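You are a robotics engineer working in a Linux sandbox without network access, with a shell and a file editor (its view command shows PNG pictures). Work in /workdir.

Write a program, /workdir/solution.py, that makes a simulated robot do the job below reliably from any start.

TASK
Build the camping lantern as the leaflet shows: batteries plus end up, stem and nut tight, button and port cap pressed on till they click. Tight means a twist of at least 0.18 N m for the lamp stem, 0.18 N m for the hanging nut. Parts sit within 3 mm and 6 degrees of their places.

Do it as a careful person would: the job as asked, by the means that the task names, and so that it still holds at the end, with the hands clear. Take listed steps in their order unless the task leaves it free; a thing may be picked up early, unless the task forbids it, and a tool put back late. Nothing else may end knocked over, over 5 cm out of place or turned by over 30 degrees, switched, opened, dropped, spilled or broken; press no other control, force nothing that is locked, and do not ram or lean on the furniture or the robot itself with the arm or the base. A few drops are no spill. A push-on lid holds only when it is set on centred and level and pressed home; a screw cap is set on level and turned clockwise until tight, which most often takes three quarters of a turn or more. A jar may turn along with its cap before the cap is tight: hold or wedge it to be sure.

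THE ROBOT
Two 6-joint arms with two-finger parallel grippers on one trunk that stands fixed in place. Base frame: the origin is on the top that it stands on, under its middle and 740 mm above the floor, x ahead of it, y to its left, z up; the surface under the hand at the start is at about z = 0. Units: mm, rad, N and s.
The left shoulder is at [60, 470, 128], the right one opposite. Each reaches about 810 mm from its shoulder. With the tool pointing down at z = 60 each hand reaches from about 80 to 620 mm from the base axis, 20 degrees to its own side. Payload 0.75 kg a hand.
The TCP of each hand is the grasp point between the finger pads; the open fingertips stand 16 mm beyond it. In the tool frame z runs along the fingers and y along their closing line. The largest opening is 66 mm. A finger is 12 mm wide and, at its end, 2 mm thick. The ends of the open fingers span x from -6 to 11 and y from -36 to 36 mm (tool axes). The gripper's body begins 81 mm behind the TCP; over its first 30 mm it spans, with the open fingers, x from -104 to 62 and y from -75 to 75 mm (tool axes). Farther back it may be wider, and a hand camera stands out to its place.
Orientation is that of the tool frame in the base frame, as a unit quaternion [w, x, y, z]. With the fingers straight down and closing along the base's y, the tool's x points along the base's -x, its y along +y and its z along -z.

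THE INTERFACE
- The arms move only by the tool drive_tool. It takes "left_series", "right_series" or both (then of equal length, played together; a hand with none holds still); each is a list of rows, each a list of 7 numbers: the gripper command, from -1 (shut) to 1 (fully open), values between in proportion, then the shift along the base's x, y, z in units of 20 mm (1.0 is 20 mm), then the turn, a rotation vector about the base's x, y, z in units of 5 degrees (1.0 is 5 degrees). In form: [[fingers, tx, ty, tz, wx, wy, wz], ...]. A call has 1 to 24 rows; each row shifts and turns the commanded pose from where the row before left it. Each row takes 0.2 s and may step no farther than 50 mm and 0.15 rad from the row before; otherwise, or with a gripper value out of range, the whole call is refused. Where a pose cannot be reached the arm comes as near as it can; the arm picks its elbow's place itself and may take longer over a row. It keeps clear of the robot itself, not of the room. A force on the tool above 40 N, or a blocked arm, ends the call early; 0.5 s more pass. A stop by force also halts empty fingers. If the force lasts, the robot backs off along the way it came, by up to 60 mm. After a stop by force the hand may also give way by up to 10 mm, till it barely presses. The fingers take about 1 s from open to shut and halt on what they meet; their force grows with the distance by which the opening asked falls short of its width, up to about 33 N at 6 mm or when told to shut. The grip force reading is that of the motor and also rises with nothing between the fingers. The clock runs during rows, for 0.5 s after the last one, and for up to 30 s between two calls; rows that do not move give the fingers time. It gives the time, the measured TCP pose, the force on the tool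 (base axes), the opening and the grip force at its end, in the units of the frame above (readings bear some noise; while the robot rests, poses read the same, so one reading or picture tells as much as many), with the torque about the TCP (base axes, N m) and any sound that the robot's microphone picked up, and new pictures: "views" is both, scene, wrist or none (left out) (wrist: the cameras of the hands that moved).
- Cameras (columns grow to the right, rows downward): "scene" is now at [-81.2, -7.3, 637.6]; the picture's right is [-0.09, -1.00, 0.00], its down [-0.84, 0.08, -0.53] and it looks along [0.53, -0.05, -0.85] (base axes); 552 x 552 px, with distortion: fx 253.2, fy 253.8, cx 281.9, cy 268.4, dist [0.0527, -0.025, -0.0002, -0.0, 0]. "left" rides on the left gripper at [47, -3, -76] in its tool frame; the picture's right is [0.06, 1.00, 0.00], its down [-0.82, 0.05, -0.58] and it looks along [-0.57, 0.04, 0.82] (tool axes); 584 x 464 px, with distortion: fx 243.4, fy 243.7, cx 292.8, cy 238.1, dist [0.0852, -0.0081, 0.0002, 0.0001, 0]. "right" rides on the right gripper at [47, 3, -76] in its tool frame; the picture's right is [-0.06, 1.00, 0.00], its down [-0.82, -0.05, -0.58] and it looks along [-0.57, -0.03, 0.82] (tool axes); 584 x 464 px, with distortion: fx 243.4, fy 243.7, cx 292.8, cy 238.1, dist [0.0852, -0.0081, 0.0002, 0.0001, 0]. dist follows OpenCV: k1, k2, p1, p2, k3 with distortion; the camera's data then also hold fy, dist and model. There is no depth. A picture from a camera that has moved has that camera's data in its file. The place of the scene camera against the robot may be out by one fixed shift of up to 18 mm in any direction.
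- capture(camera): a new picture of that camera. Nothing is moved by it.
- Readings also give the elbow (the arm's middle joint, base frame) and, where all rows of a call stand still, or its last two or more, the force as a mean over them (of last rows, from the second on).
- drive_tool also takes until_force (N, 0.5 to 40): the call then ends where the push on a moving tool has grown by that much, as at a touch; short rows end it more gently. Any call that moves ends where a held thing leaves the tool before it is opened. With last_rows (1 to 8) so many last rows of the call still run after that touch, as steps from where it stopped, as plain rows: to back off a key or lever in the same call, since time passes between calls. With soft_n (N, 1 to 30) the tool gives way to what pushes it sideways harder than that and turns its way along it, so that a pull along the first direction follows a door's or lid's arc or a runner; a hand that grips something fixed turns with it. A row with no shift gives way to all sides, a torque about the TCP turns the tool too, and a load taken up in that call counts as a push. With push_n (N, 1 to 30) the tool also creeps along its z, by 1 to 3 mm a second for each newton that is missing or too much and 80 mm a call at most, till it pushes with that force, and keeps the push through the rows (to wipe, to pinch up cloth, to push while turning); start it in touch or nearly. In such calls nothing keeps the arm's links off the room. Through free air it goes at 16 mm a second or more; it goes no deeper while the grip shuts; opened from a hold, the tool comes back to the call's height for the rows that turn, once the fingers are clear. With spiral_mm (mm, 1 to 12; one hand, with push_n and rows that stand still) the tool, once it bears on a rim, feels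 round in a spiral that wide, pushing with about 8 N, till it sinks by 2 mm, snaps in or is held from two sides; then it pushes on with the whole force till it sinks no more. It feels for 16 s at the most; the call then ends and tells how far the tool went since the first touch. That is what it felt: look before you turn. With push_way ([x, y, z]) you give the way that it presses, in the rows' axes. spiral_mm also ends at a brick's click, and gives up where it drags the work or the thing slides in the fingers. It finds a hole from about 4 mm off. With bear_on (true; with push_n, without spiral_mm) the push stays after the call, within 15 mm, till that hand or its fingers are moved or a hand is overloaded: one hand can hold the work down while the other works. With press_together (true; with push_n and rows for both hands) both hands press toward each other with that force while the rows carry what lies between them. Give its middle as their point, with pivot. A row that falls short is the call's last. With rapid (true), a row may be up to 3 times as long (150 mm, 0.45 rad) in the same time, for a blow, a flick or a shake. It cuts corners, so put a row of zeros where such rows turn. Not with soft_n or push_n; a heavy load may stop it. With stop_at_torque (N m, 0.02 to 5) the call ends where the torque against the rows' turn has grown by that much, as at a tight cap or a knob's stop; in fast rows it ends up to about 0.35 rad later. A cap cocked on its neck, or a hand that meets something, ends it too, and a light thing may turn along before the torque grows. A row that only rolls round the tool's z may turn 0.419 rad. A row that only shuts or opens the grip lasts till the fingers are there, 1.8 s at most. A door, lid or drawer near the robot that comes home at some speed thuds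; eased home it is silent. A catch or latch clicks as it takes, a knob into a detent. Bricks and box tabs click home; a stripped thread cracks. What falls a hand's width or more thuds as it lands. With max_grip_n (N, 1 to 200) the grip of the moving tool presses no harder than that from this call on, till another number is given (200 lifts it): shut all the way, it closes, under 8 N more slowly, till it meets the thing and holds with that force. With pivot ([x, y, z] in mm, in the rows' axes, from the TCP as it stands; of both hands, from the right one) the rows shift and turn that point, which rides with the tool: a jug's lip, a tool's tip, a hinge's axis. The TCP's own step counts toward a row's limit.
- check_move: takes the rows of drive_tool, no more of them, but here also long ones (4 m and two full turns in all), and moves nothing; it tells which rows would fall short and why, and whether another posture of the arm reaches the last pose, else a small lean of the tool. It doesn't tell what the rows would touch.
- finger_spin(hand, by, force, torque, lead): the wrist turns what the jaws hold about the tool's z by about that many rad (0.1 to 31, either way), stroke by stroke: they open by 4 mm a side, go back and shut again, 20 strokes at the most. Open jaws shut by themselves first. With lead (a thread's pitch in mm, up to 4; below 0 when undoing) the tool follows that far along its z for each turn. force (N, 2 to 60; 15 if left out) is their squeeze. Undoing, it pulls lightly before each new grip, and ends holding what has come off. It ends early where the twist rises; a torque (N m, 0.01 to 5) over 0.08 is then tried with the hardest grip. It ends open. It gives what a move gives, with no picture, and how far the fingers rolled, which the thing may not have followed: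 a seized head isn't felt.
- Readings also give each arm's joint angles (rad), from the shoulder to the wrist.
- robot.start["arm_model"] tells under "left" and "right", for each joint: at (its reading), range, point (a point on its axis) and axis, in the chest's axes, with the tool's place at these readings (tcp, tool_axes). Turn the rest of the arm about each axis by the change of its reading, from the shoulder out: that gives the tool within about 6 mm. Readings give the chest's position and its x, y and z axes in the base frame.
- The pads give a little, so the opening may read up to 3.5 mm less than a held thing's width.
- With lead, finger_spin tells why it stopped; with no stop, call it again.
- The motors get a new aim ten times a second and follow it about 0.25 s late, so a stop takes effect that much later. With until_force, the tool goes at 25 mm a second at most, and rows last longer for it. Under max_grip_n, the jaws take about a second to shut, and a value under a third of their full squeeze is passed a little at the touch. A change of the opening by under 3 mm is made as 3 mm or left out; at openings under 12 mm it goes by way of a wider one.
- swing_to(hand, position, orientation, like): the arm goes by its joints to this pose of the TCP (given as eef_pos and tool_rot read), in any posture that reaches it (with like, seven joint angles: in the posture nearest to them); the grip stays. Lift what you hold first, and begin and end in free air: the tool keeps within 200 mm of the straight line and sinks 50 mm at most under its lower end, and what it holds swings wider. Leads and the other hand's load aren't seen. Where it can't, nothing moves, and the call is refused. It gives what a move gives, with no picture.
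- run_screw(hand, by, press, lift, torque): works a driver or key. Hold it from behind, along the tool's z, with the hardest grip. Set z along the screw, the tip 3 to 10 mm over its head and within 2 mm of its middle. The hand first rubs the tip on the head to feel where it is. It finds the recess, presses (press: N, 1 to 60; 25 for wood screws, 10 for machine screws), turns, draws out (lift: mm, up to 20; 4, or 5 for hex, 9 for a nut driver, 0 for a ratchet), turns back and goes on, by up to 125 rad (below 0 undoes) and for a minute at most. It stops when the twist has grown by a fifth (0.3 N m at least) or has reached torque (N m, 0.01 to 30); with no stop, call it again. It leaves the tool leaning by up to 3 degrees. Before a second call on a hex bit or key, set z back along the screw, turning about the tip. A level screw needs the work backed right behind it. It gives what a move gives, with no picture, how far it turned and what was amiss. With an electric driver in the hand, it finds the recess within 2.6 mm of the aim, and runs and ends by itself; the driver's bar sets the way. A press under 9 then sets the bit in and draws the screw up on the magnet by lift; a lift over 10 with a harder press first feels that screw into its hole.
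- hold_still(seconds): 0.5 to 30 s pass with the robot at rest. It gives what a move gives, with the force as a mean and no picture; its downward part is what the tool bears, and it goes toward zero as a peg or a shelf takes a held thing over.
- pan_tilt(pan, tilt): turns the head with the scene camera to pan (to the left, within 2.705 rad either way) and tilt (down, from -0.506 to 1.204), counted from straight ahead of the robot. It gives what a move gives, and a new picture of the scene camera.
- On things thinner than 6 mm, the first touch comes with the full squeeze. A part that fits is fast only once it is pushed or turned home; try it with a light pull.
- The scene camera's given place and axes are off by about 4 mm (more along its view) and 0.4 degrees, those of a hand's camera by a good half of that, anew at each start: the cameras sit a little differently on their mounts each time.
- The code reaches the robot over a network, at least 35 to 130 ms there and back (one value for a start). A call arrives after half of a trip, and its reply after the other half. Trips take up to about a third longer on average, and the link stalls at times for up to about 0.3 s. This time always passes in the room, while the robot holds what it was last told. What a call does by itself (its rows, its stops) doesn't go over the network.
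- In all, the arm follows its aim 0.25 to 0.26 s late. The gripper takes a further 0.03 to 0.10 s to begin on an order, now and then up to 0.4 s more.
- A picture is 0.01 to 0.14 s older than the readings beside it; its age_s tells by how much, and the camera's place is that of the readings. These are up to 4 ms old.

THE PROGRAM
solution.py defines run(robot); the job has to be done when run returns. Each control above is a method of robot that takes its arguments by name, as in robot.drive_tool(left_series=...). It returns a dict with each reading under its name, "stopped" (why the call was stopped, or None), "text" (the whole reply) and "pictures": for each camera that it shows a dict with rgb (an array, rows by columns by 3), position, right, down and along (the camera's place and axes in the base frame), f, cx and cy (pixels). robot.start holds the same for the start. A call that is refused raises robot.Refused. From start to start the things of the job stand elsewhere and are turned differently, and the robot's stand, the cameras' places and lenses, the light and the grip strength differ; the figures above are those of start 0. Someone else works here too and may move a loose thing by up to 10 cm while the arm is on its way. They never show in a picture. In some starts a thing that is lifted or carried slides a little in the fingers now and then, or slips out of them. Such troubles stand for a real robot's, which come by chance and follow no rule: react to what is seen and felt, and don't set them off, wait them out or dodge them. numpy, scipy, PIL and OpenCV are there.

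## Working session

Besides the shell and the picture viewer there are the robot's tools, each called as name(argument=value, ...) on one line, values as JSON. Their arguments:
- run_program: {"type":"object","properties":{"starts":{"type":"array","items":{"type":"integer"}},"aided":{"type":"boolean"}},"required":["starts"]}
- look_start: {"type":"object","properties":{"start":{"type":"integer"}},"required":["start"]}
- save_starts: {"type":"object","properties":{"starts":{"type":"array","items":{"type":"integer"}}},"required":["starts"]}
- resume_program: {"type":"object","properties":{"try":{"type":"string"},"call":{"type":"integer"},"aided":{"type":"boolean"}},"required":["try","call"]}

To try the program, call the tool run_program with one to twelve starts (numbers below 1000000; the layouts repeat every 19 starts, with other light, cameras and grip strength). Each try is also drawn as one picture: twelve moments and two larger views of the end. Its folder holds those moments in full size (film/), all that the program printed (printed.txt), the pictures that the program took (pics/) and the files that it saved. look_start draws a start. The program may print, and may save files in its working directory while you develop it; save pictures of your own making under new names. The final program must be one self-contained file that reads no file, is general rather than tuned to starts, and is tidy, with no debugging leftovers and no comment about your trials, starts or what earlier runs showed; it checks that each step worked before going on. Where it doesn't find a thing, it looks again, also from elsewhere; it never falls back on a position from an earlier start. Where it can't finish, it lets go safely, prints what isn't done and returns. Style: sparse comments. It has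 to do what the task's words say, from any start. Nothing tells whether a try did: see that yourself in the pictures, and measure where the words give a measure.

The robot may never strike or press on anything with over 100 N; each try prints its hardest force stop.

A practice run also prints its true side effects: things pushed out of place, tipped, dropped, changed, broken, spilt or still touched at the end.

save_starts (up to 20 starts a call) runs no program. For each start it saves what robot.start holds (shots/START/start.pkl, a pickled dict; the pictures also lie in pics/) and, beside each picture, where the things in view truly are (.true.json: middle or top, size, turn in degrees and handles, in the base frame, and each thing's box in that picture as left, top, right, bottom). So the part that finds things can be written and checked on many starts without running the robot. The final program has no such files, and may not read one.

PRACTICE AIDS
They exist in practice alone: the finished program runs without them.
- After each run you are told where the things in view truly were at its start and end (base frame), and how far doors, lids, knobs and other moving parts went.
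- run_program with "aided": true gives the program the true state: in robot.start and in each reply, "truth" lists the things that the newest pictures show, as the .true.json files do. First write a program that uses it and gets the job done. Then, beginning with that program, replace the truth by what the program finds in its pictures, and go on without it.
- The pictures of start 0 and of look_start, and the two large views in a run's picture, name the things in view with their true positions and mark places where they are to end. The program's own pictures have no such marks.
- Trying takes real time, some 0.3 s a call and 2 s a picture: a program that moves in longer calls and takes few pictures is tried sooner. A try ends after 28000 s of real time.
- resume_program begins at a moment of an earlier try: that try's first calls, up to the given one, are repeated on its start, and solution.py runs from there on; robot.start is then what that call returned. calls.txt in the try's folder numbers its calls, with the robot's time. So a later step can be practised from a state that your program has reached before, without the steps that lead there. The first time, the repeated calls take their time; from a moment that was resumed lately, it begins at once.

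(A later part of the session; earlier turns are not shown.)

```bash
cd /workdir; cat src/c_vision.py src/d_world.py
```

```text
# ---------------------------------------------------------------- pictures

def ramp(value, zero, one):
    return np.clip((value - zero) / (one - zero), 0, 1)


class View:
    """A picture with the camera that took it. Colours are judged against the wood of the table."""

    def __init__(self, picture, camera):
        self.camera, self.signed = camera, False
        self.f = np.array([picture['f'], picture.get('fy', picture['f'])])
        self.centre = np.array([picture['cx'], picture['cy']])
        self.dist = np.array(picture.get('dist', np.zeros(5)), float)
        self.rgb = cv2.GaussianBlur(picture['rgb'].astype(np.float32), (0, 0), 0.6)
        self.usable = np.zeros(self.rgb.shape[:2], np.uint8)
        self.usable[3:-3, 3:-3] = 1
        light = np.log(self.rgb + 8)
        warmth, tint = light[..., 0] - light[..., 2], light[..., 0] - light[..., 1]
        wood = (abs(warmth - 0.55) < 0.2) & (abs(tint - 0.22) < 0.1) & (self.rgb[..., 0] > 80)
        if wood.mean() > 0.04:
            camera.wood = np.median(self.rgb[wood], 0)
        r, g, b = cv2.split(self.rgb * (WOOD / camera.wood).astype(np.float32))
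        self.feature = cv2.merge([(r + g + b) / 3, 1.3 * (r - g), 1.3 * ((r + g) / 2 - b)])
        self.slope = [cv2.Sobel(self.feature, -1, 1 - i, i) / 8 for i in (0, 1)]
        blue, green = np.log((b + 8) / (r + 8)), np.log((g + 8) / (r + 8))
        bright = np.maximum(np.maximum(r, g), b)
        lit = ramp(bright, 25, 45)
        plain = lit * ramp(green, 0.2, 0.1) * ramp(blue, 0.35, 0.2)
        self.colour = {
            'green': lit * ramp(green, 0.1, 0.3) * ramp(green - blue, 0.1, 0.3),
            'blue': lit * ramp(blue, 0.2, 0.5) * ramp(blue - green, 0.05, 0.2),
            'red': lit * ramp(green, -0.4, -0.6),
            'yellow': ramp(bright, 50, 80) * ramp(green - blue, 0.7, 1.0),
            'brown': lit * ramp(blue, -0.72, -0.88) * ramp(green, -0.75, -0.6),
            'wood': lit * ramp(abs(blue + 0.58), 0.25, 0.15) * ramp(abs(green + 0.22), 0.15, 0.08),
            'black': ramp(bright, 100, 60) * ramp(green, 0.3, 0.15),
            'grey': plain * ramp(blue, -0.35, -0.2),
            'white': plain * ramp(blue, -0.48, -0.36) * ramp(bright, 70, 110)}
        wood = self.colour['wood'] * ramp(blue, -0.42, -0.52) + 1e-4
        usual = cv2.blur(wood * blue.clip(-0.75, -0.5), (121, 121)) / cv2.blur(wood, (121, 121))
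        self.colour['pale'] = plain * ramp(blue - usual, 0.04, 0.12) * ramp(blue, -0.1, -0.25)
        self.haze = np.log((np.minimum(np.minimum(r, g), b) + 20) / (bright + 20))

    def glassy(self):
        """The same view, in which edges are those of the haze that glass lays over what is behind it."""
        view = copy.copy(self)
        view.feature, view.signed = cv2.merge([300 * self.haze] * 3), True
        view.slope = [cv2.Sobel(view.feature, -1, 1 - i, i) / 8 for i in (0, 1)]
        return view

    def pixels(self, local):
        p = local[..., :2] / np.maximum(local[..., 2:], 1)
        rr = np.minimum((p * p).sum(-1, keepdims=True), 3)
        k1, k2, p1, p2, k3 = self.dist
        p = p * (1 + rr * (k1 + rr * (k2 + rr * k3))) + 2 * p[..., :1] * p[..., 1:] * (p1, p2) \
            + (rr + 2 * p * p) * (p2, p1)
        return p * self.f + self.centre

    def project(self, points):
        return self.pixels(carry(inv(self.camera.pose()), points))

    def on_plane(self, uv, z):
        """Where the rays through these pixels reach height z; nan if they don't."""
        K = np.array([[self.f[0], 0, self.centre[0]], [0, self.f[1], self.centre[1]], [0, 0, 1]])
        p = cv2.undistortPoints(np.array(uv, float).reshape(-1, 1, 2), K, self.dist)[:, 0]
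        T = self.camera.pose()
        d = np.c_[p, np.ones(len(p))] @ T[:3, :3].T
        s = (z - T[2, 3]) / d[:, 2:]
        return T[:3, 3] + d * np.where(s > 0, s, np.nan)

    def sample(self, image, uv):
        uv = np.atleast_2d(uv).astype(np.float32)
        uv = uv if uv.ndim == 3 else uv[None]
        return cv2.remap(image, uv[..., 0], uv[..., 1], cv2.INTER_LINEAR, borderMode=cv2.BORDER_CONSTANT)

    def shows(self, points):
        local = carry(inv(self.camera.pose()), points)
        u, v = self.pixels(local).round().astype(int).clip(0, np.array(self.usable.shape[::-1]) - 1).T
        return (local[:, 2] > 15) & (norm(local[:, :2], axis=1) < 1.6 * local[:, 2]) & (self.usable[v, u] > 0)

    def cover(self, points, grow, mask=None):
        """Rule out the part of the picture within the hull of these points."""
        local = carry(inv(self.camera.pose()), points)
        local = local[local[:, 2] > 5]
        if len(local) > 2:
            hull = cv2.convexHull(self.pixels(local).clip(-3000, 3000).round().astype(np.int32))
            mask = self.usable if mask is None else mask
            cv2.fillConvexPoly(mask, hull, 0)
            cv2.polylines(mask, [hull], True, 0, 2 * grow + 1)

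    def trace(self, points, tangents):
        """Pixels and pixel normals of a curve."""
        uv = self.project(points)
        d = unit(self.project(points + 0.1 * tangents) - uv)
        return uv, np.c_[d[:, 1], -d[:, 0]]

    def motion(self, points, normals):
        """How far each point's pixel moves along its normal for a twist of the points."""
        T = self.camera.pose()
        local = carry(inv(T), points)
        uv = self.pixels(local)
        d = np.array([((self.pixels(local + 0.01 * a) - uv) * normals).sum(1) for a in T[:3, :3]]).T / 0.01
        return np.c_[d, np.cross(points, d)]

    def contrast(self, step):
        return step[..., 0] if self.signed else norm(step, axis=2)

    def edges(self, uv, normals, reach, from_dark=False):
        """The best edge within reach along each normal, and a weight for it."""
        offsets = np.arange(-reach - 1.5, reach + 1.6, 0.5)
        line = uv[:, None] + normals[:, None] * offsets[:, None]
        along = normals[:, None, ::-1] * (1.2, -1.2)
        f = sum(self.sample(self.feature, line + k * along) for k in (-1, 0, 1)) / 3
        step = (f[:, 4:] - f[:, :-4]) / 2
        g = step[..., 0] * (f[:, :-4, 0] < 80) if from_dark else self.contrast(step)
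        mid, offsets = g[:, 1:-1].clip(0), offsets[3:-3]
        merit = (mid >= g[:, :-2]) * (mid > g[:, 2:]) * mid / (mid + 15) * np.exp(-0.8 * (offsets / reach) ** 2)
        i, j = np.arange(len(uv)), merit.argmax(1)
        a, b, c = g[i, j], g[i, j + 1], g[i, j + 2]
        found = offsets[j] + 0.25 * np.clip((a - c) / np.minimum(a - 2 * b + c, -1e-6), -1, 1)
        return uv + normals * found[:, None], (merit.max(1) > 0) * b * b / (b * b + 36)

    def match(self, uv, normals, skin, reach, stride):
        """The shift of an outline and its coloured points that suits the picture best, and its score."""
        best = np.zeros(2)
        uv, normals = uv[::1 + len(uv) // 120], normals[::1 + len(uv) // 120, None]
        for reach, stride in ((reach, stride), (stride, 0.5)):
            steps = np.arange(-(reach // stride), reach // stride + 1) * stride
            shifts = best + grid(steps, steps, [0])[:, :2]
            gu, gv = (self.sample(s, uv[:, None] + shifts) for s in self.slope)
            across = self.contrast(gu * normals[..., :1] + gv * normals[..., 1:])
            along = abs(self.contrast(gu * normals[..., 1:] - gv * normals[..., :1]))
            sharp = np.maximum(across - along, 0)
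            score = (sharp / (sharp + 5)).mean(0)
            if skin:
                colours = np.vstack([self.sample(self.colour[name], p[:, None] + shifts) for name, p in skin.items()])
                score += (colours.mean(0) - score) * min(len(colours) / 30, 0.5)
            best = shifts[score.argmax()]
        return best, score.max()


WOOD = np.array([165.0, 131, 88])


# ---------------------------------------------------------------- estimation

JOSTLE = np.array([1, 1, 0, 0, 0, DEG])


class Filter:
    """Mean and covariance of all the small corrections."""

    def __init__(self):
        self.x, self.P = np.zeros(0), np.zeros((0, 0))

    def add(self, sigma):
        index = len(self.x) + np.arange(len(sigma))
        self.x, self.P = np.pad(self.x, (0, len(sigma))), np.pad(self.P, (0, len(sigma)))
        self.reset(index, sigma)
        return index

    def reset(self, index, sigma):
        self.x[index] = self.P[index] = self.P[:, index] = 0
        self.loosen(index, sigma)

    def loosen(self, index, sigma):
        self.P[index, index] += np.square(sigma)

    def fade(self, index, sigma, keep):
        self.x[index] *= keep
        self.P[index] *= keep
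        self.P[:, index] *= keep
        self.loosen(index, sigma * np.sqrt(1 - keep ** 2))

    def observe(self, H, miss, sigma):
        gain = self.P @ H / (H @ self.P @ H + sigma ** 2)
        self.x, self.P = self.x + gain * miss, self.P - np.outer(gain, H @ self.P)


class Node:
    """A frame that rides on a parent frame (or stands in the room), with an estimated correction."""

    def __init__(self, state, parent=None, local=np.eye(4), sigma=np.zeros(6)):
        self.state, self.index = state, state.add(sigma)
        self.put(parent, local, sigma)

    def put(self, parent, local, sigma, pivot=None):
        """Start afresh; sigma is along and about the parent's axes through the pivot."""
        self.parent, self.local = parent, local
        self.pivot = frame(local[:3, 3] if pivot is None else pivot)
        self.state.reset(self.index, sigma)

    def pass_to(self, parent, sigma, pivot=None):
        """Ride on another parent from now on, keeping what is known of the pose."""
        above, G = (parent.pose(), self.gain() - parent.gain()) if parent else (np.eye(4), self.gain())
        self.parent, self.local = parent, inv(above) @ self.pose()
        self.pivot = frame(self.local[:3, 3] if pivot is None else pivot)
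        J = np.eye(len(self.state.x))
        J[self.index] = inv(adjoint(above @ self.pivot)) @ G
        self.state.x[self.index], self.state.P = 0, J @ self.state.P @ J.T
        self.state.loosen(self.index, sigma)

    def pin(self, point, other, axis, value, sigma):
        """Learn how far along an axis of the other frame (or of the room) a point of this one lies."""
        T, G = (other.pose(), self.gain() - other.gain()) if other else (np.eye(4), self.gain())
        p, a = carry(self.pose(), point), T[:3, :3] @ axis
        self.state.observe(np.r_[a, np.cross(p, a)] @ G, value - a @ (p - T[:3, 3]), sigma)

    def doubt(self, other):
        """The level direction in which the origin's place on another frame is least sure, and by how much."""
        H = np.c_[[X, Y], np.cross(self.at, [X, Y])] @ (self.gain() - other.gain())
        variances, axes = np.linalg.eigh(H @ self.state.P @ H.T)
        return np.r_[axes[:, 1], 0], np.sqrt(variances[1])

    def relative(self):
        return self.pivot @ nudge(self.state.x[self.index]) @ shifted(self.local, -self.pivot[:3, 3])

    def pose(self):
        return self.parent.pose() @ self.relative() if self.parent else self.relative()

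    def gain(self):
        """The twist of this frame for a change of each state."""
        G = self.parent.gain() if self.parent else np.zeros((6, len(self.state.x)))
        pivot = shifted(self.pivot, self.state.x[self.index[:3]])
        G[:, self.index] += adjoint(self.parent.pose() @ pivot if self.parent else pivot)
        return G

    @property
    def at(self):
        return self.pose()[:3, 3]


class Camera(Node):
    wood = WOOD


class Thing(Node):
    def __init__(self, state, kind):
        super().__init__(state)
        self.kind, self.shape, self.rest = kind, SHAPES[kind], np.eye(4)
        self.found = self.fitted = self.tumbled = self.endwise = False

    @property
    def known(self):
        return self.found and getattr(self.parent, 'known', True)

    @property
    def lies(self):
        return bool(lean(self.pose()) > 50 * DEG)

    @property
    def yaw(self):
        return bearing(self.pose()[:3, 2 if self.lies else 0])

    @property
    def middle(self):
        return carry(self.pose(), self.shape.middle)

    def swap_ends(self):
        self.put(None, self.pose() @ frame(Z * self.shape.height, rot(X * PI)), 3 * JOSTLE, self.middle)


def camera_frame(picture):
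    u, _, vt = np.linalg.svd(np.array([picture['right'], picture['down'], picture['along']], float).T)
    return frame(picture['position'], u @ vt)


class World:
    """The things on the table, and how pictures tell where they are."""

    def __init__(self):
        self.state = Filter()
        self.things = []

    def add(self, kind):
        self.things.append(Thing(self.state, kind))
        return self.things[-1]

    def visible(self, view, thing, T, local):
        """Which of the thing's own points the view shows when the thing is at T."""
        points, eye = carry(T, local), view.camera.at
        keep = view.shows(points) & (bool(thing.shape.belly) | ~thing.shape.hides(local, carry(inv(T), eye), -0.3))
        middle = carry(T, thing.shape.middle)
        for other in self.things:
            if other.known and other is not thing and (other.fitted or not other.shape.belly) and keep.any():
                d = other.middle - eye
                aside = norm(d - unit(middle - eye) * np.clip(d @ unit(middle - eye), 0, norm(middle - eye)))
                if aside < other.shape.span + thing.shape.span:
                    back = inv(other.pose())
                    keep &= ~other.shape.hides(carry(back, points), carry(back, eye), -0.3)
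        return keep

    def outline(self, view, thing, T):
        eye = carry(inv(T), view.camera.at)
        spacing = np.clip(thing.shape.span / 8, 1, 4 * norm(eye - thing.shape.middle) / view.f[0])
        points, tangents = thing.shape.outline(eye, spacing)
        keep = self.visible(view, thing, T, points)
        return points[keep], tangents[keep]

    def skin(self, view, thing, T):
        seen = {name: p[self.visible(view, thing, T, p)] for name, p in thing.shape.skin.items()}
        return {name: view.project(carry(T, p)) for name, p in seen.items() if len(p)}

    def align(self, view, uv, normals, covariance, skin, reach):
        """The outline, shifted and scaled within what is in doubt so that it suits the picture best."""
        centre = uv.mean(0)
        swell = ((uv - centre) * normals).sum(1)
        doubt = min(2 * np.sqrt(swell @ covariance @ swell) / (swell @ swell), 0.08)
        n = min(int(doubt * abs(swell).mean() / 1.2), 3)
        tries = [centre + (uv - centre) * (1 + doubt * i / max(n, 1)) for i in range(-n, n + 1)]
        found = [view.match(p, normals, skin, reach, 1 + (reach > 12) + (reach > 45)) for p in tries]
        best = np.argmax([score for _, score in found])
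        return tries[best] + found[best][0]

    def fit(self, view, thing, within=90):
        """Refine the estimate by the thing's outline. Returns how much of it is seen, False, or None if out of sight."""
        state, start = self.state, self.state.x.copy()
        view = view.glassy() if thing.shape.belly else view
        G = thing.gain() - view.camera.gain()
        S = G @ state.P @ G.T
        for turn, reach in enumerate((5, 4, 3, 2.5, 2)):
            T = thing.pose()
            if turn in (0, 2):
                local, tangents = self.outline(view, thing, T)
                if len(local) < 14:
                    state.x = start
                    return None
            uv, normals = view.trace(carry(T, local), tangents @ T[:3, :3].T)
            if turn == 0:
                J = view.motion(carry(T, local), normals)
                doubt = 3 * np.sqrt(((J @ S) * J).sum(1).max())
                if doubt > 4:
                    uv = self.align(view, uv, normals, J @ S @ J.T, self.skin(view, thing, T), min(doubt, within))
                reach = np.clip(doubt, 2.5, reach)
            target, weight = view.edges(uv, normals, reach)
            for _ in range(2):
                points = carry(thing.pose(), local)
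                miss = ((target - view.project(points)) * normals).sum(1)
                spread = ((target - uv) * normals).sum(1) if turn == 0 else miss
                J = view.motion(points, normals)
                Jw = J.T * weight / (1 + (spread / (0.3 * reach)) ** 2) / 1.2 ** 2
                blend = inv(np.eye(6) + Jw @ J @ S)
                pull = blend @ Jw @ (miss + J @ G @ (state.x - start))
                state.x = start + state.P @ G.T @ pull
        thing.support = np.mean(weight * (abs(miss) < 1.2))
        skin = self.skin(view, thing, thing.pose())
        colours = np.concatenate([view.sample(view.colour[name], p)[0] for name, p in skin.items()] + [[1]])
        thing.colour, thing.surprise = colours.mean(), pull @ S @ pull
        faint = 0.55 if thing.shape.belly else 1
        if thing.support < 0.45 * faint or thing.colour < 0.4 * faint or thing.surprise > 40:
            state.x = start
            return False
        PG = state.P @ G.T
        state.P = state.P - PG @ blend @ Jw @ J @ PG.T
        state.P = (state.P + state.P.T) / 2
        return thing.support

    def wrong_way_round(self, view, thing):
        """Whether a thing's foot (a battery's band, a cap's hole or sharp rim) shows at its top; None if unclear."""
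        def shade(image, r, z):
            points = hoops((r, z))
            points = carry(thing.pose(), points[self.visible(view, thing, thing.pose(), points)])
            return np.median(view.sample(image, view.project(points))) if len(points) > 3 else np.nan

        def swapped():
            thing.swap_ends()
            return (self.fit(view, thing, 3) or 0) + self.rate(view, thing, thing.pose(), 0)[0]
        if thing.kind == 'battery':
            difference = shade(view.colour['blue'], 13, 9.2) - shade(view.colour['blue'], 13, 38.8)
            return difference > 0 if abs(difference) > 0.25 else None
        if thing.kind in PINS and thing.lies:
            difference = swapped() - swapped()
            return difference > 0 if abs(difference) > 0.08 else None
        top = thing.shape.height
        return thing.kind in PINS and shade(view.rgb, 1.5, top) + 1 < 0.75 * shade(view.rgb, 6.6, top)

    def unexplained(self, view, thing):
        """The part of the picture that no other thing accounts for."""
        free = view.usable.copy()
        for other in self.things:
            if other.known and other is not thing and not other.shape.belly:
                view.cover(carry(other.pose(), other.shape.cloud), 1, free)
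        return free

    def prospects(self, view, thing, rest):
        """Places on the table where the thing's colour shows."""
        colour, patch = next(iter(thing.shape.skin.items()))
        free = self.unexplained(view, thing)
        spots = TABLE + Z * carry(rest, patch)[:, 2].mean()
        uv, shown = view.project(spots), view.shows(spots.reshape(-1, 3)).reshape(spots.shape[:2])
        amount, wood = (view.sample(view.colour[name] * free, uv) * shown for name in (colour, 'wood'))
        if thing.kind == 'leaflet':
            amount = cv2.blur(amount * np.roll(wood, 4, 0), (106, 15))
            for side in (-70, 70):
                amount *= np.roll(cv2.blur(wood, (20, 10)), (-6, side), (0, 1))
        else:
            size = np.clip(thing.shape.span * 0.75, 6, 45) / 4
            amount = cv2.GaussianBlur(amount, (0, 0), size) - cv2.GaussianBlur(amount, (0, 0), 2.5 * size)
            table = cv2.convexHull(cv2.findNonZero((cv2.blur(wood, (9, 9)) > 0.5 * wood.max() - 0.01).astype(np.uint8)))
            amount *= cv2.fillConvexPoly(np.zeros_like(amount), table, 1)
        peak = (amount == cv2.dilate(amount, np.ones((7, 7)))) & (amount > 0.02)
        return spots[peak][np.argsort(-amount[peak])]

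    def rate(self, view, thing, T, within=30):
        """How well the thing near T suits the picture, and the pose that suits best."""
        view = view.glassy() if thing.shape.belly else view
        local, tangents = self.outline(view, thing, T)
        skin = self.skin(view, thing, T)
        colour, patch = next(iter(thing.shape.skin.items()))
        facing = (~thing.shape.hides(patch, carry(inv(T), view.camera.at), -0.3)).sum()
        if len(local) < 14 or len(skin.get(colour, ())) <= 0.45 * facing or view.shows(carry(T, thing.shape.cloud)).mean() < 0.4:
            return 0, T
        middle = carry(T, [patch.mean(0)])
        reach = 2 + min((6 + 0.3 * thing.shape.span) * view.f[0] / norm(middle - view.camera.at), within)
        shift, score = view.match(*view.trace(carry(T, local), tangents @ T[:3, :3].T), skin, reach, max(1, reach // 10))
        if thing.kind != 'leaflet':
            hull = cv2.convexHull(view.project(carry(T, thing.shape.cloud)).astype(np.float32))[:, 0] + shift
            around = hull + 4 * unit(hull - hull.mean(0))
            score -= 0.5 * view.sample(view.colour[colour], around).mean()
        moved = view.on_plane(view.project(middle) + shift, middle[0, 2]) - middle
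        return (score, shifted(T, moved[0])) if np.isfinite(moved).all() else (0, T)

    def search(self, view, thing, groups, near, within):
        """Look for the thing on the table, resting in one of the given groups of ways."""
        patch, rated = next(iter(thing.shape.skin.values())).mean(0), []
        for rests in groups:
            spots = [near] * (within < 100) + [p for p in self.prospects(view, thing, rests[0]) if norm((p - near)[:2]) < within]
            poses = [shifted(rest, (spot - carry(rest, patch)) * (1, 1, 0))
                     for spot in spots[:5 if len(rests) > 1 else 12] for rest in rests]
            rated += sorted([self.rate(view, thing, T) for T in poses], key=lambda r: -r[0])[:6 if len(rests) > 1 else 3]
        return self.choose(view, thing, rated, len(groups[-1]) > 1)

    def search_rod(self, view, rod, near):
        """A fallen rod shows as a streak that is greyer than both its sides."""
        best, chosen, steps, free = 0.4, None, np.arange(-300, 300, 2), self.unexplained(view, rod)
        for yaw in np.arange(0, 180, 3) * DEG:
            spots = carry(upright(*near[:2], 3, yaw), grid(steps, steps, [0])).reshape(len(steps), -1, 3)
            uv = view.project(spots)
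            haze = view.sample(view.haze, uv)
            ridge = ramp(haze - cv2.dilate(haze, np.uint8([[1, 0, 0, 0, 0, 0, 0, 0, 1]])), 0.08, 0.22)
            on_table = cv2.blur(view.sample(view.colour['wood'] * (view.haze < -0.4) * (view.feature[..., 0] > 70), uv), (31, 31))
            streak = cv2.blur(ridge * view.sample(free, uv) * (on_table > 0.35), (2, 80), borderType=cv2.BORDER_CONSTANT)
            if streak.max() > best:
                best, chosen = streak.max(), frame(spots[streak == streak.max()][0], rot(Z * yaw) @ rot(Y * PI / 2))
        if chosen is not None:
            rod.put(None, chosen @ frame(-80 * Z), np.array([4, 4, 2, 0.02, 0.02, 0.04]), chosen[:3, 3])
            rod.found = bool(self.fit(view, rod, within=3))
        rod.score = best
        return rod.found

    def choose(self, view, thing, rated, turns):
        """Put the thing at the best of these rated poses, if the picture bears it out."""
        state, best = self.state, 0
        chosen = *_, x, P = thing.parent, thing.local, thing.pivot, state.x, state.P
        for score, T in rated:
            if score > 0.37:
                state.x, state.P = x.copy(), P.copy()
                thing.put(None, T, np.array([30, 30, 0, 0, 0, 0.2 * turns]), carry(T, thing.shape.middle))
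                support = self.fit(view, thing, within=3)
                if support and (score := max(score, self.rate(view, thing, thing.pose(), 0)[0])) > 0.4:
                    if (merit := score + 0.5 * support * turns) > best:
                        best, chosen = merit, (None, thing.local, thing.pivot, state.x, state.P)
        thing.parent, thing.local, thing.pivot, state.x, state.P = chosen
        thing.found |= best > 0
        thing.score = best
        return best > 0


TABLE = grid(np.arange(-140, 760, 4), np.arange(-680, 680, 4), [0]).reshape(-1, 340, 3)


def standing(kind):
    """The ways in which a thing of this kind can stand on the table."""
    if kind == 'leaflet':
        return [frame(R=rot(Z * yaw * DEG) @ rot(Y * 35 * DEG)) for yaw in range(-24, 25, 2)]
    return [upright(0, 0, 0, yaw * DEG)
            for yaw in range(0, 360, {'base': 15, 'rack': 5}.get(kind, 360))]


def lying(kind):
    shape = SHAPES[kind]
    tilts = (68, 90, 112) if shape.belly else (90,)
    return [frame(Z * shape.radius, rot(Z * yaw * DEG) @ rot(Y * tilt * DEG)) @ frame(-Z * shape.height / 2)
            for yaw in range(0, 360, 20) for tilt in tilts]
```

```bash
cd /workdir; cat src/e_arm.py src/f_job.py
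```

```text
# ---------------------------------------------------------------- arms

SLACK = np.array([0.15, 0.25, 0.25, 0.25, 0.3, 0.25]) * DEG
SAG = np.array([0, 0.8, 0.8, 1, 1, 0]) * DEG
FINGER_EDGES = [((-4.08, 0.8, 8.24), (-23.22, 6.12, -44.62)), ((7.6, 0.07, 15.94), (2.22, -0.02, 15.76)),
                ((16.87, 20.51, -25.96), (9.66, 4.68, 10.17))]
FINGER_HULL = np.array([(-4, 0.8, 8), (2, 0, 16), (7.6, 0, 16), (9.7, 4.7, 10), (-32, 8, -68), (-32, 40, -68),
                        (22, 31, -50), (22, 8, -58)])
MIRROR = np.array([1, -1, 1])
FINGER_BOXES = np.array([(-5, 10, 0, 6, 6, 16), (-10, 14, 1, 13, -8, 6), (-17, 18, 2, 21, -27, -8),
                         (-27, 23, 4, 32, -81, -27)], float).reshape(-1, 3, 2)
HAND_BOXES = np.array([(-22, 18, -76, 76, -108, -81), (-45, 15, -22, 22, -140, -85), (-130, -45, -25, 25, -140, -96),
                       (15, 62, -24, 24, -102, -72), (-42, 42, -42, 42, -235, -140)], float).reshape(-1, 3, 2)
FIXTURES = [hoops((52, 0), (52, 20), (52, 40)), np.vstack([hoops((34, z)) - X * z / 3 for z in range(0, 400, 20)])] + [
    hoops(*circles) + (x, y, 0) for y in (-470, 470)
    for x, *circles in ((60, (110, 0), (110, 15)), (60, (75, 40), (75, 70), (75, 100)), (-80, (65, 0), (65, 75)))]
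KEEP_OUT = [np.vstack([circle(r, z, 60, y, 48)[0] for z in range(90, 200, 20) for y in (-470, 470)]
                      + [circle(52, z, -z / 3, 0, 20)[0] for z in range(60, 400, 20)])
            for r in (116, 104)]  # where the robot lets no hand go, with and without room to spare
PLAY = np.array([0.11, 0.21, 0.13, 0.1, 0.17, 0.1]) * DEG
STILL = np.array([0.05, 0.15, 0.1, 0.15, 0.15, 0.4]) * DEG
FINE = np.array([0.4, 0.4, 0.7, 0.4 * DEG, 0.4 * DEG, 0.8 * DEG])
DETOUR = np.array([0.3, 0.3, 0.3, 0, 0.2, 0.7])
ROW = np.repeat([20, 5 * DEG], 3)
REST = np.zeros(6)
PAD = np.array([2.5, 0, 8])  # the middle of a grip in the tool frame
TIP = np.array([8.5, 0, 16])


def hand_boxes(width):
    finger = FINGER_BOXES + Y[:, None] * min(width, 66) / 2
    return np.vstack([finger, np.sort(finger * MIRROR[:, None]), HAND_BOXES])


HAND_CLOUD = box_cloud(hand_boxes(60))
LINK_CLOUD = corners((-24, 24) * 3)


class Limb(Node):
    """Where an arm's tool truly is: the read joint angles plus lasting and passing errors."""

    def __init__(self, state, name, start):
        self.state, self.name, self.q = state, name, None
        self.shoulder = np.array([60, 470 if name == 'left' else -470, 128.0])
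        self.offset, self.sag, self.slack = state.add(np.full(6, 2 * DEG)), state.add(SAG), state.add(SLACK)
        self.read(start)
        lens = inv(self.reading) @ camera_frame(start['pictures'][name])
        self.camera = Camera(state, self, lens, np.array([2.5, 2.5, 2.5, 0.3 * DEG, 0.3 * DEG, 0.3 * DEG]))

    def read(self, reply):
        w, x, y, z = reply[self.name + '_tool_rot']
        self.reading = frame(reply[self.name + '_eef_pos'], Rotation.from_quat([x, y, z, w]).as_matrix())
        q = inverse(self.shoulder, self.reading, strict=False)
        if self.q is not None:
            self.state.fade(self.slack, SLACK, np.exp(-norm(q - self.q) / 2))
        self.q, self.width = q, reply[self.name + '_width']
        tool, axes, points = forward(self.shoulder, q)
        self.lever = np.cross(carry(tool, -100 * Z) - points, axes)[:, 2] / 300

    @property
    def error(self):
        return self.state.x[self.offset] + self.state.x[self.sag] * self.lever + self.state.x[self.slack]

    def pose(self):
        return forward(self.shoulder, self.q + self.error)[0]

    def gain(self):
        _, axes, points = forward(self.shoulder, self.q + self.error)
        G = np.zeros((6, len(self.state.x)))
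        G[:, self.offset] = G[:, self.slack] = np.hstack([np.cross(points, axes), axes]).T
        G[:, self.sag] = G[:, self.offset] * self.lever
        return G

    def cloud(self, q):
        """Points all over the arm at true joint angles q."""
        tool, _, joints = forward(self.shoulder, q)
        links = [p + LINK_CLOUD for a, b in (joints[1:3], joints[2:4]) for p in np.linspace(a, b, 10)]
        return np.vstack(links + [carry(tool, HAND_CLOUD)])

    def pieces(self):
        """Point sets whose hulls make up the arm."""
        tool, _, joints = forward(self.shoulder, self.q + self.error)
        ball = corners((-28, 28) * 3)
        links = [np.vstack([a + (b - a) * f + ball for f in (t, t + 0.25)])
                 for a, b in (joints[1:3], joints[2:4]) for t in (0, 0.25, 0.5, 0.75)]
        finger = FINGER_HULL + Y * self.width / 2
        return [carry(tool, p) for p in (finger, finger * MIRROR, *map(corners, HAND_BOXES))] + links

    def mask(self, view):
        for points in self.pieces()[:2 if view.camera is self.camera else None]:
            view.cover(points, 2)

    def fit_fingers(self, view):
        """Find how the camera sits on the hand from the edges of the open fingers."""
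        p, t = (np.vstack(v)[::2] for v in zip(*[segment(a, b) for a, b in FINGER_EDGES]))
        p = p + Y * self.width / 2
        points = carry(self.pose(), np.vstack([p, p * MIRROR]))
        tangents = np.vstack([t, -t * MIRROR]) @ self.pose()[:3, :3].T
        state, start = self.state, self.state.x.copy()
        G = self.gain() - self.camera.gain()
        S = G @ state.P @ G.T
        for reach in (20, 16, 12, 9, 6, 4, 3, 3):
            uv, normals = view.trace(points, tangents)
            target, weight = view.edges(uv, -normals, reach, from_dark=True)
            miss, J = ((target - uv) * normals).sum(1), view.motion(points, normals)
            Jw = J.T * weight * view.shows(points) / (1 + (miss / (0.25 * reach)) ** 2)
            blend = inv(np.eye(6) + Jw @ J @ S)
            state.x = start + state.P @ G.T @ blend @ Jw @ (miss + J @ G @ (state.x - start))
        good = np.mean((weight * (abs(miss) < 1))[view.shows(points)]) > 0.6
        if good:
            state.P = state.P - state.P @ G.T @ blend @ Jw @ J @ G @ state.P
        else:
            state.x = start
        return good


def between(A, B, f):
    return frame(A[:3, 3] + f * (B[:3, 3] - A[:3, 3]), rot(f * rotvec(B[:3, :3] @ A[:3, :3].T)) @ A[:3, :3])


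def apart(A, B):
    return norm(B[:3, 3] - A[:3, 3]), norm(rotvec(B[:3, :3] @ A[:3, :3].T))


def tool_at(point, azimuth, pitch=0):
    R = heading(azimuth, pitch)
    return frame(point - R @ PAD, R)


class Arm(Limb):
    """An arm that moves to true poses, round whatever stands in its way."""

    def __init__(self, job, name):
        super().__init__(job.world.state, name, job.robot.start)
        self.job, self.lag, self.opening, self.load = job, np.zeros(6), 66, None
        side = np.sign(self.shoulder[1])
        self.home = tool_at(np.array([310, 500 * side, 290]), 0.12 * side)

    def joints(self, T):
        return inverse(self.shoulder, T)

    def outward(self, point):
        return bearing(point - self.shoulder)

    def facing(self, point, distance, R):
        """The pose with these axes in which the camera sees the point between the fingers."""
        return frame(point - R @ (self.camera.relative()[:3, 3] + distance * unit(Z - 0.3 * X)), R)

    def play(self, q, way):
        """How far friction makes each joint trail its aim when it turns that way."""
        reach = norm((forward(self.shoulder, q)[2][3] - self.shoulder)[:2])
        return np.where(way > 0, PLAY, -PLAY - np.array([0, 0.002 * reach - 0.25, 0.33, 0, 0, 0]) * DEG)

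    def send(self, steps, **options):
        rows = [[min(self.opening / 33 - 1, 1.0), *map(float, step / ROW)] for step in steps]
        return self.job.call('drive_tool', **{self.name + '_series': rows}, **options)

    def drive(self, path, rest=1, **options):
        """Take the joints through these readings, aiming past each by what friction holds back."""
        q, aim, rows = self.q, forward(self.shoulder, self.q + self.lag)[0], []
        start, moving = self.q, np.ptp([q, *path], axis=0) > STILL
        for goal in path:
            self.lag = np.where(moving, self.play(goal, goal - q), self.lag)
            q, last, aim = goal, aim, forward(self.shoulder, goal + self.lag)[0]
            distance, angle = apart(last, aim)
            n = int(max(distance / 48, angle / 0.145)) + 1
            rows += [np.r_[(aim - last)[:3, 3], rotvec(aim[:3, :3] @ last[:3, :3].T)] / n] * n
        rows += [REST] * rest
        for i in range(0, len(rows), 24):
            reply = self.send(rows[i:i + 24], **options)
            if 'out of reach' in reply['text']:
                self.lag = np.zeros(6)
                raise Trouble(f'the {self.name} arm fell short')
            if reply['stopped']:
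                break
        stuck = np.clip(self.lag + q - self.q, self.play(q, -PLAY), PLAY)
        self.lag = np.where(abs(self.q - start) > 0.08 * DEG, self.lag, stuck)
        if reply['stopped'] and 'push_n' not in options:
            self.lag = np.zeros(6)
            raise Trouble(f"the {self.name} arm {reply['stopped']}")
        return reply

    def line(self, T, step=20, **options):
        """Move straight to a true tool pose."""
        start = self.pose()
        distance, angle = apart(start, T)
        n = int(max(distance, angle * 250) / step) + 3
        return self.drive([inverse(self.shoulder, between(start, T, (i + 1) / n), False) - self.error
                           for i in range(n)], **options)

    def correct(self, point, shift, R):
        """Shift a point of the tool a little and turn it towards R, if possible without reversing shoulder or elbow."""
        now, axes, joints = forward(self.shoulder, self.q + self.error)
        J = (np.hstack([np.cross(axes, carry(now, point) - joints), axes]) / FINE).T
        wanted, options = np.r_[shift, 0.7 * rotvec(R @ now[:3, :3].T)] / FINE, []
        for free in itertools.product((0, 1), repeat=2):
            A = J * (1, *free, 1, 1, 1)
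            step = np.linalg.solve(A.T @ A + np.eye(6) / (1.5 * DEG) ** 2, A.T @ wanted)
            options.append((wanted @ (wanted - A @ step) + 3 * (step * self.lag < 0)[1:3].sum(), step))
        step = min(options, key=lambda option: option[0])[1]
        return self.drive([self.q + step * f for f in (1 / 3, 2 / 3, 1)])

    def settle(self, T, point=PAD, within=0.6):
        """Correct until the given point of the tool is where T puts it."""
        for leeway in np.arange(1, 3, 0.15):
            miss = carry(T, point) - carry(self.pose(), point)
            if norm(miss * (1, 1, 0.5)) < within * leeway and apart(self.pose(), T)[1] < 1.3 * DEG * leeway:
                return
            if leeway > 1.8 and miss[2] < -3:
                return self.relax()
            self.correct(point, 0.7 * miss, T[:3, :3])

    def feed(self, T, point, step, give=7):
        """Lower a point of the tool to where T puts it, keeping it in line. False if something stops it short."""
        strain, target = 0, carry(T, point)
        while (miss := target - carry(self.pose(), point))[2] < -0.5 and strain <= give:
            if norm(miss[:2]) > 25:
                raise Trouble(f'the {self.name} hand is far off its line')
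            down = np.clip(-miss[2], 1.5, 2.5 if strain else step)
            self.correct(point, np.r_[0.65 * miss[:2], -down], T[:3, :3])
            sunk = (target - miss - carry(self.pose(), point))[2]
            strain = 0 if sunk > 0.4 * down and strain < 5 else strain + down - sunk
        if strain > 3:
            self.relax()
        return strain <= give

    def push(self, force, **options):
        """Press down with a force, then ease off."""
        reply = self.drive([], rest=4 if options else 10, push_n=force, push_way=[0, 0, -1], **options)
        if not reply['stopped']:
            self.relax()

    def relax(self):
        """Stop pressing: a move that is ended by force makes the measured pose the commanded one."""
        self.send([np.r_[1.5 * Z, 0, 0, 0]] * 12, until_force=0.5)
        self.lag = np.zeros(6)

    def shift(self, by):
        """Move by a vector, leaning the tool outward if the reach demands it."""
        T, bend = shifted(self.pose(), by), min(self.q[2] + self.error[2], JOINT_MIN[2]) - 0.03
        leaning = (frame(T[:3, 3], rot(level(self.q[0] - PI / 2) * a) @ T[:3, :3]) for a in np.arange(0, 0.4, 0.02))
        self.line(next((P for P in leaning if inverse(self.shoulder, P, False)[2] > bend), T))

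    def set_jaws(self, width, force=200):
        self.opening = width
        return self.drive([], rest=4 if force > 8 else 9, max_grip_n=force)

    def obstacles(self, ignore=(), alone=False):
        clouds = [carry(t.pose(), t.shape.cloud) for t in self.job.world.things
                  if t.known and t not in ignore and not (self.load and self.load in (t, t.parent))]
        other = [arm.cloud(arm.q + arm.error) for arm in self.job.arms if arm is not self and not alone]
        return np.vstack(clouds + FIXTURES + other + [self.job.backdrop()])

    def clearance(self, q, cloud, width, under_way=False):
        """The least gap between the arm at true joint angles q and the cloud or the table."""
        tool, _, joints = forward(self.shoulder, q)
        boxes = hand_boxes(width)
        local = carry(inv(tool), np.vstack([cloud, self.job.keep_out]))
        gaps = [box_gap(local[norm(local + 70 * Z, axis=1) < 230], boxes)]
        lowest = np.minimum(boxes[..., 0] * tool[2, :3], boxes[..., 1] * tool[2, :3]).sum(1) + tool[2, 3]
        gaps += [lowest[0 if under_way else 8:].min() - 5, level(q[0]) @ (joints[3] - self.shoulder) - 50]
        high = cloud[cloud[:, 2] > 105]
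        for a, b in (joints[1:3], joints[2:4]):
            along = np.clip((high - a) @ (b - a) / 300 ** 2, 0, 1)[:, None]
            gaps.append(norm(high - a - along * (b - a), axis=1).min() - 35)
        if under_way and self.load:
            shape, T = self.load.shape, tool @ self.load.relative()
            local = carry(inv(T), cloud)
            x, y, z = local.T
            gaps.append(np.hypot((np.hypot(x, y) - shape.radius).clip(0), np.maximum(-z, z - shape.height).clip(0)).min())
            gaps += [carry(T, shape.cloud)[:, 2].min(), box_gap(local, shape.boxes)]
        return min(gaps)

    def sweep(self, *stops):
        """Joint angles at short steps along straight lines in joint space."""
        path = []
        for a, b in zip(stops, stops[1:]):
            n = int(max(norm((b - a)[:3] * (500, 500, 400)) / 30, abs(b - a).max() / 0.11)) + 1
            path += [a + (b - a) * (i + 1) / n for i in range(n)]
        return path

    def raised(self, q, height):
        """The posture with the tool at this height, drawn in as far as the reach demands."""
        T = forward(self.shoulder, q)[0]
        for inward in range(0, 300, 20):
            up = self.joints(shifted(T, Z * max(height - T[2, 3], 0) - level(q[0]) * inward))
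            if up is not None and up[2] >= min(q[2] - 0.01, 0.75):
                return up
        return q

    def travel(self, T):
        """Move to a pose in free air."""
        start, goal, cloud = self.q + self.error, self.joints(T), self.obstacles()
        if goal is None:
            raise Trouble('a pose is out of reach')

        def gap(q):
            return self.clearance(q, cloud, self.width if self.load else self.opening, True)
        for rise in (20, 40, 60, 80) if gap(start) < 4 else ():
            if gap(start := self.raised(start, self.at[2] + rise)) > 4:
                break
        wanted = min(25, 0.8 * gap(start), 0.8 * gap(goal))
        heights = (0, 120, 170, 220, 270, 320, 370)
        plans = [(self.raised(start, h), self.raised(goal, h)) for h in heights]
        home, scatter = self.joints(self.home), self.job.chance.normal
        plans += [(a, scatter((a + b) / 2 * (1 - f) + home * f, DETOUR).clip(JOINT_MIN + DETOUR, JOINT_MAX - DETOUR), b)
                  for f in (0, 0, 0, 0.2, 0.2, 0.4, 0.4, 0.6, 0.8, 1) for a, b in plans]
        best, chosen = 2, None
        for stops in plans:
            path, least = self.sweep(start, *stops, goal), np.inf
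            for q in path:
                least = min(least, gap(q))
                if least <= best:
                    break
            if least > best:
                best, chosen = least, path
            if best >= wanted and chosen:
                break
        if chosen is None:
            raise Trouble('no free way for the ' + self.name + ' arm')
        self.drive([q - self.error for q in self.sweep(self.q + self.error, start)[:-1] + chosen])


# ---------------------------------------------------------------- looking

KINDS = ['leaflet', 'base', 'hood', 'cover', 'rack', 'stem', *['rod'] * 4, 'reflector', 'diffuser', *['battery'] * 4, 'seal',
         'nut', 'button', 'cap', 'globe']
TOPPLING = ['button', 'cap', 'battery', 'stem', 'diffuser', 'globe', 'rod', 'nut']
SLIDE = np.array([0.5, 0.1, 1, 0.005, 0.02, 0.01])


class Lookout:
    """The robot with its cameras, and what it knows of the table."""

    def __init__(self, robot):
        self.robot, self.world, self.pan, self.keep_out = robot, World(), None, KEEP_OUT[0]
        self.clicks, self.failures, self.chance = 0, 0, np.random.default_rng(0)
        self.arms = [Arm(self, name) for name in ('left', 'right')]
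        self.scene = Camera(self.world.state, None, camera_frame(robot.start['pictures']['scene']),
                            np.array([10, 10, 10, 0.5 * DEG, 0.5 * DEG, 0.5 * DEG]))
        self.things = [self.world.add(kind) for kind in KINDS]
        self.base, self.rack = self.one('base'), self.one('rack')
        for thing, place in zip(self.every('stem') + self.every('rod'), [(0, 0)] + SOCKETS):
            thing.put(self.rack, upright(*place, RACK_BOARD[5]), np.zeros(6))
            thing.found = True
        self.one('nut').tumbled = True

    def every(self, kind):
        return [t for t in self.things if t.kind == kind]

    def one(self, kind):
        return self.every(kind)[0]

    def other(self, arm):
        return self.arms[arm is self.arms[0]]

    def backdrop(self):
        """Points on the leaflet's stand and on the wall behind it."""
        leaflet = self.one('leaflet')
        T = upright(*leaflet.at, bearing(leaflet.pose()[:3, 0])) if leaflet.known else upright(480, 0)
        stand = grid(range(0, 181, 20), (-211, 211), range(5, 246, 20))
        return carry(T, np.vstack([stand[stand[:, 2] < 10 + 1.4 * stand[:, 0]], grid([215], range(-800, 800, 30), range(0, 450, 30))]))

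    def call(self, name, **arguments):
        try:
            reply = getattr(self.robot, name)(**arguments)
        except self.robot.Refused as refusal:
            raise Trouble(f'{name} was refused: {refusal}') from None
        self.clicks += 'snap' in str(reply.get('heard'))
        if 'left_eef_pos' in reply:
            for arm in self.arms:
                arm.read(reply)
        for arm in self.arms:
            if arm.load and arm.width < 0.5 * arm.held_width:
                arm.held_width, arm.lag = 0, np.zeros(6)
                raise Trouble(f'the {arm.load.kind} slipped in the fingers')
        return reply

    def picture(self, arm=None):
        """A new view from an arm's camera or from the scene camera."""
        name = arm.name if arm else 'scene'
        view = View(self.call('capture', camera=name)['pictures'][name], arm.camera if arm else self.scene)
        for a in self.arms:
            a.mask(view)
        if not arm:
            for points in FIXTURES:
                view.cover(points, 3)
        return view

    def turn_head(self, pan):
        if pan != self.pan:
            T = camera_frame(self.call('pan_tilt', pan=pan, tilt=1.05)['pictures']['scene'])
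            self.scene.local, self.scene.pivot, self.pan = T, frame(T[:3, 3]), pan
            self.world.state.loosen(self.scene.index, np.array([2, 2, 2, 0.2 * DEG, 0.2 * DEG, 0.2 * DEG]))

    def park(self, arm):
        if apart(arm.pose(), arm.home)[0] > 40:
            arm.travel(arm.home)

    def look(self, arm=None, first=None):
        """Take a picture and follow every thing in it. Returns the view and, by thing, whether it was seen."""
        view, seen = self.picture(arm), {}
        if arm and arm.load:
            self.world.state.loosen(arm.load.index, SLIDE * (1 + 2 * (arm.load.kind == 'seal')))
        for thing in sorted(self.things, key=lambda t: (t.kind == 'globe', t is not first)):
            if thing.known and not (thing.fitted and thing.shape.belly) and (not arm or norm(thing.middle - arm.camera.at) < 420):
                seen[thing] = self.world.fit(view, thing)
        return view, seen

    def find_rack(self, view, near, within):
        """The rack is told from the rods and stem that it still holds."""
        held = [t for t in self.things if t.parent is self.rack]
        self.rack.shape = rack_shape([tuple(t.local[:2, 3]) for t in held])
        found = self.world.search(view, self.rack, [standing('rack')], near, within)
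        self.rack.shape = SHAPES['rack']
        for thing in held:
            tilt = 0.015 * (thing.kind == 'rod')
            thing.put(self.rack, thing.local, np.array([1.5, 1.5, 0, tilt, tilt, 0]))
        return found

    def find(self, view, thing, within=np.inf):
        near = thing.middle
        if thing is self.rack:
            return self.find_rack(view, near, within)
        if thing.kind == 'rod':
            return view.camera is not self.scene and self.world.search_rod(view, thing, near)
        may_lie = thing.kind in TOPPLING and (thing.tumbled or thing.lies)
        found = self.world.search(view, thing, [standing(thing.kind)] + [lying(thing.kind)] * may_lie, near, within)
        thing.tumbled |= may_lie
        return found

    def follow(self, arm, thing):
        """Make sure that the hand camera sees the thing where it is thought to be."""
        self.world.state.loosen((thing.parent or thing).index, 2 * JOSTLE * (1, 1, 0, 0, 0, 0.3))
        view, seen = self.look(arm, thing)
        if not seen.get(thing):
            lost = thing.parent if thing.parent and not seen.get(thing.parent) else thing
            was, lost.found = lost.at, False
            if not self.find(view, lost, 170) or norm(lost.at - was) > 12 or lost.tumbled:
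                raise Trouble(f'the {thing.kind} is not where it was')

    def glance(self):
        """Check the loose things with the scene camera, and look for those that have gone."""
        for thing in self.things:
            self.world.state.loosen(thing.index, 0.5 * JOSTLE * (not thing.parent))
        view, seen = self.look()
        for thing in self.things:
            if not thing.found:
                self.find(view, thing)
            elif not thing.parent and seen.get(thing) is False:
                thing.found = False
                self.find(view, thing, 140)
                thing.found = True

    def survey(self):
        """Clear the arms away and look over the table, turning the head for whatever is missing."""
        for arm in sorted(self.arms, key=lambda arm: -arm.at[2]) * 2:
            with contextlib.suppress(Trouble):
                self.park(arm)
        for pan in (0, 0.45, -0.45):
            self.turn_head(pan)
            self.glance()
            if all(thing.found or thing.kind == 'rod' for thing in self.things):
                break

    def wake(self):
        for arm in self.arms:
            arm.fit_fingers(View(self.robot.start['pictures'][arm.name], arm.camera))
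            arm.drive(arm.sweep(arm.q, arm.raised(arm.q, 270)))
```

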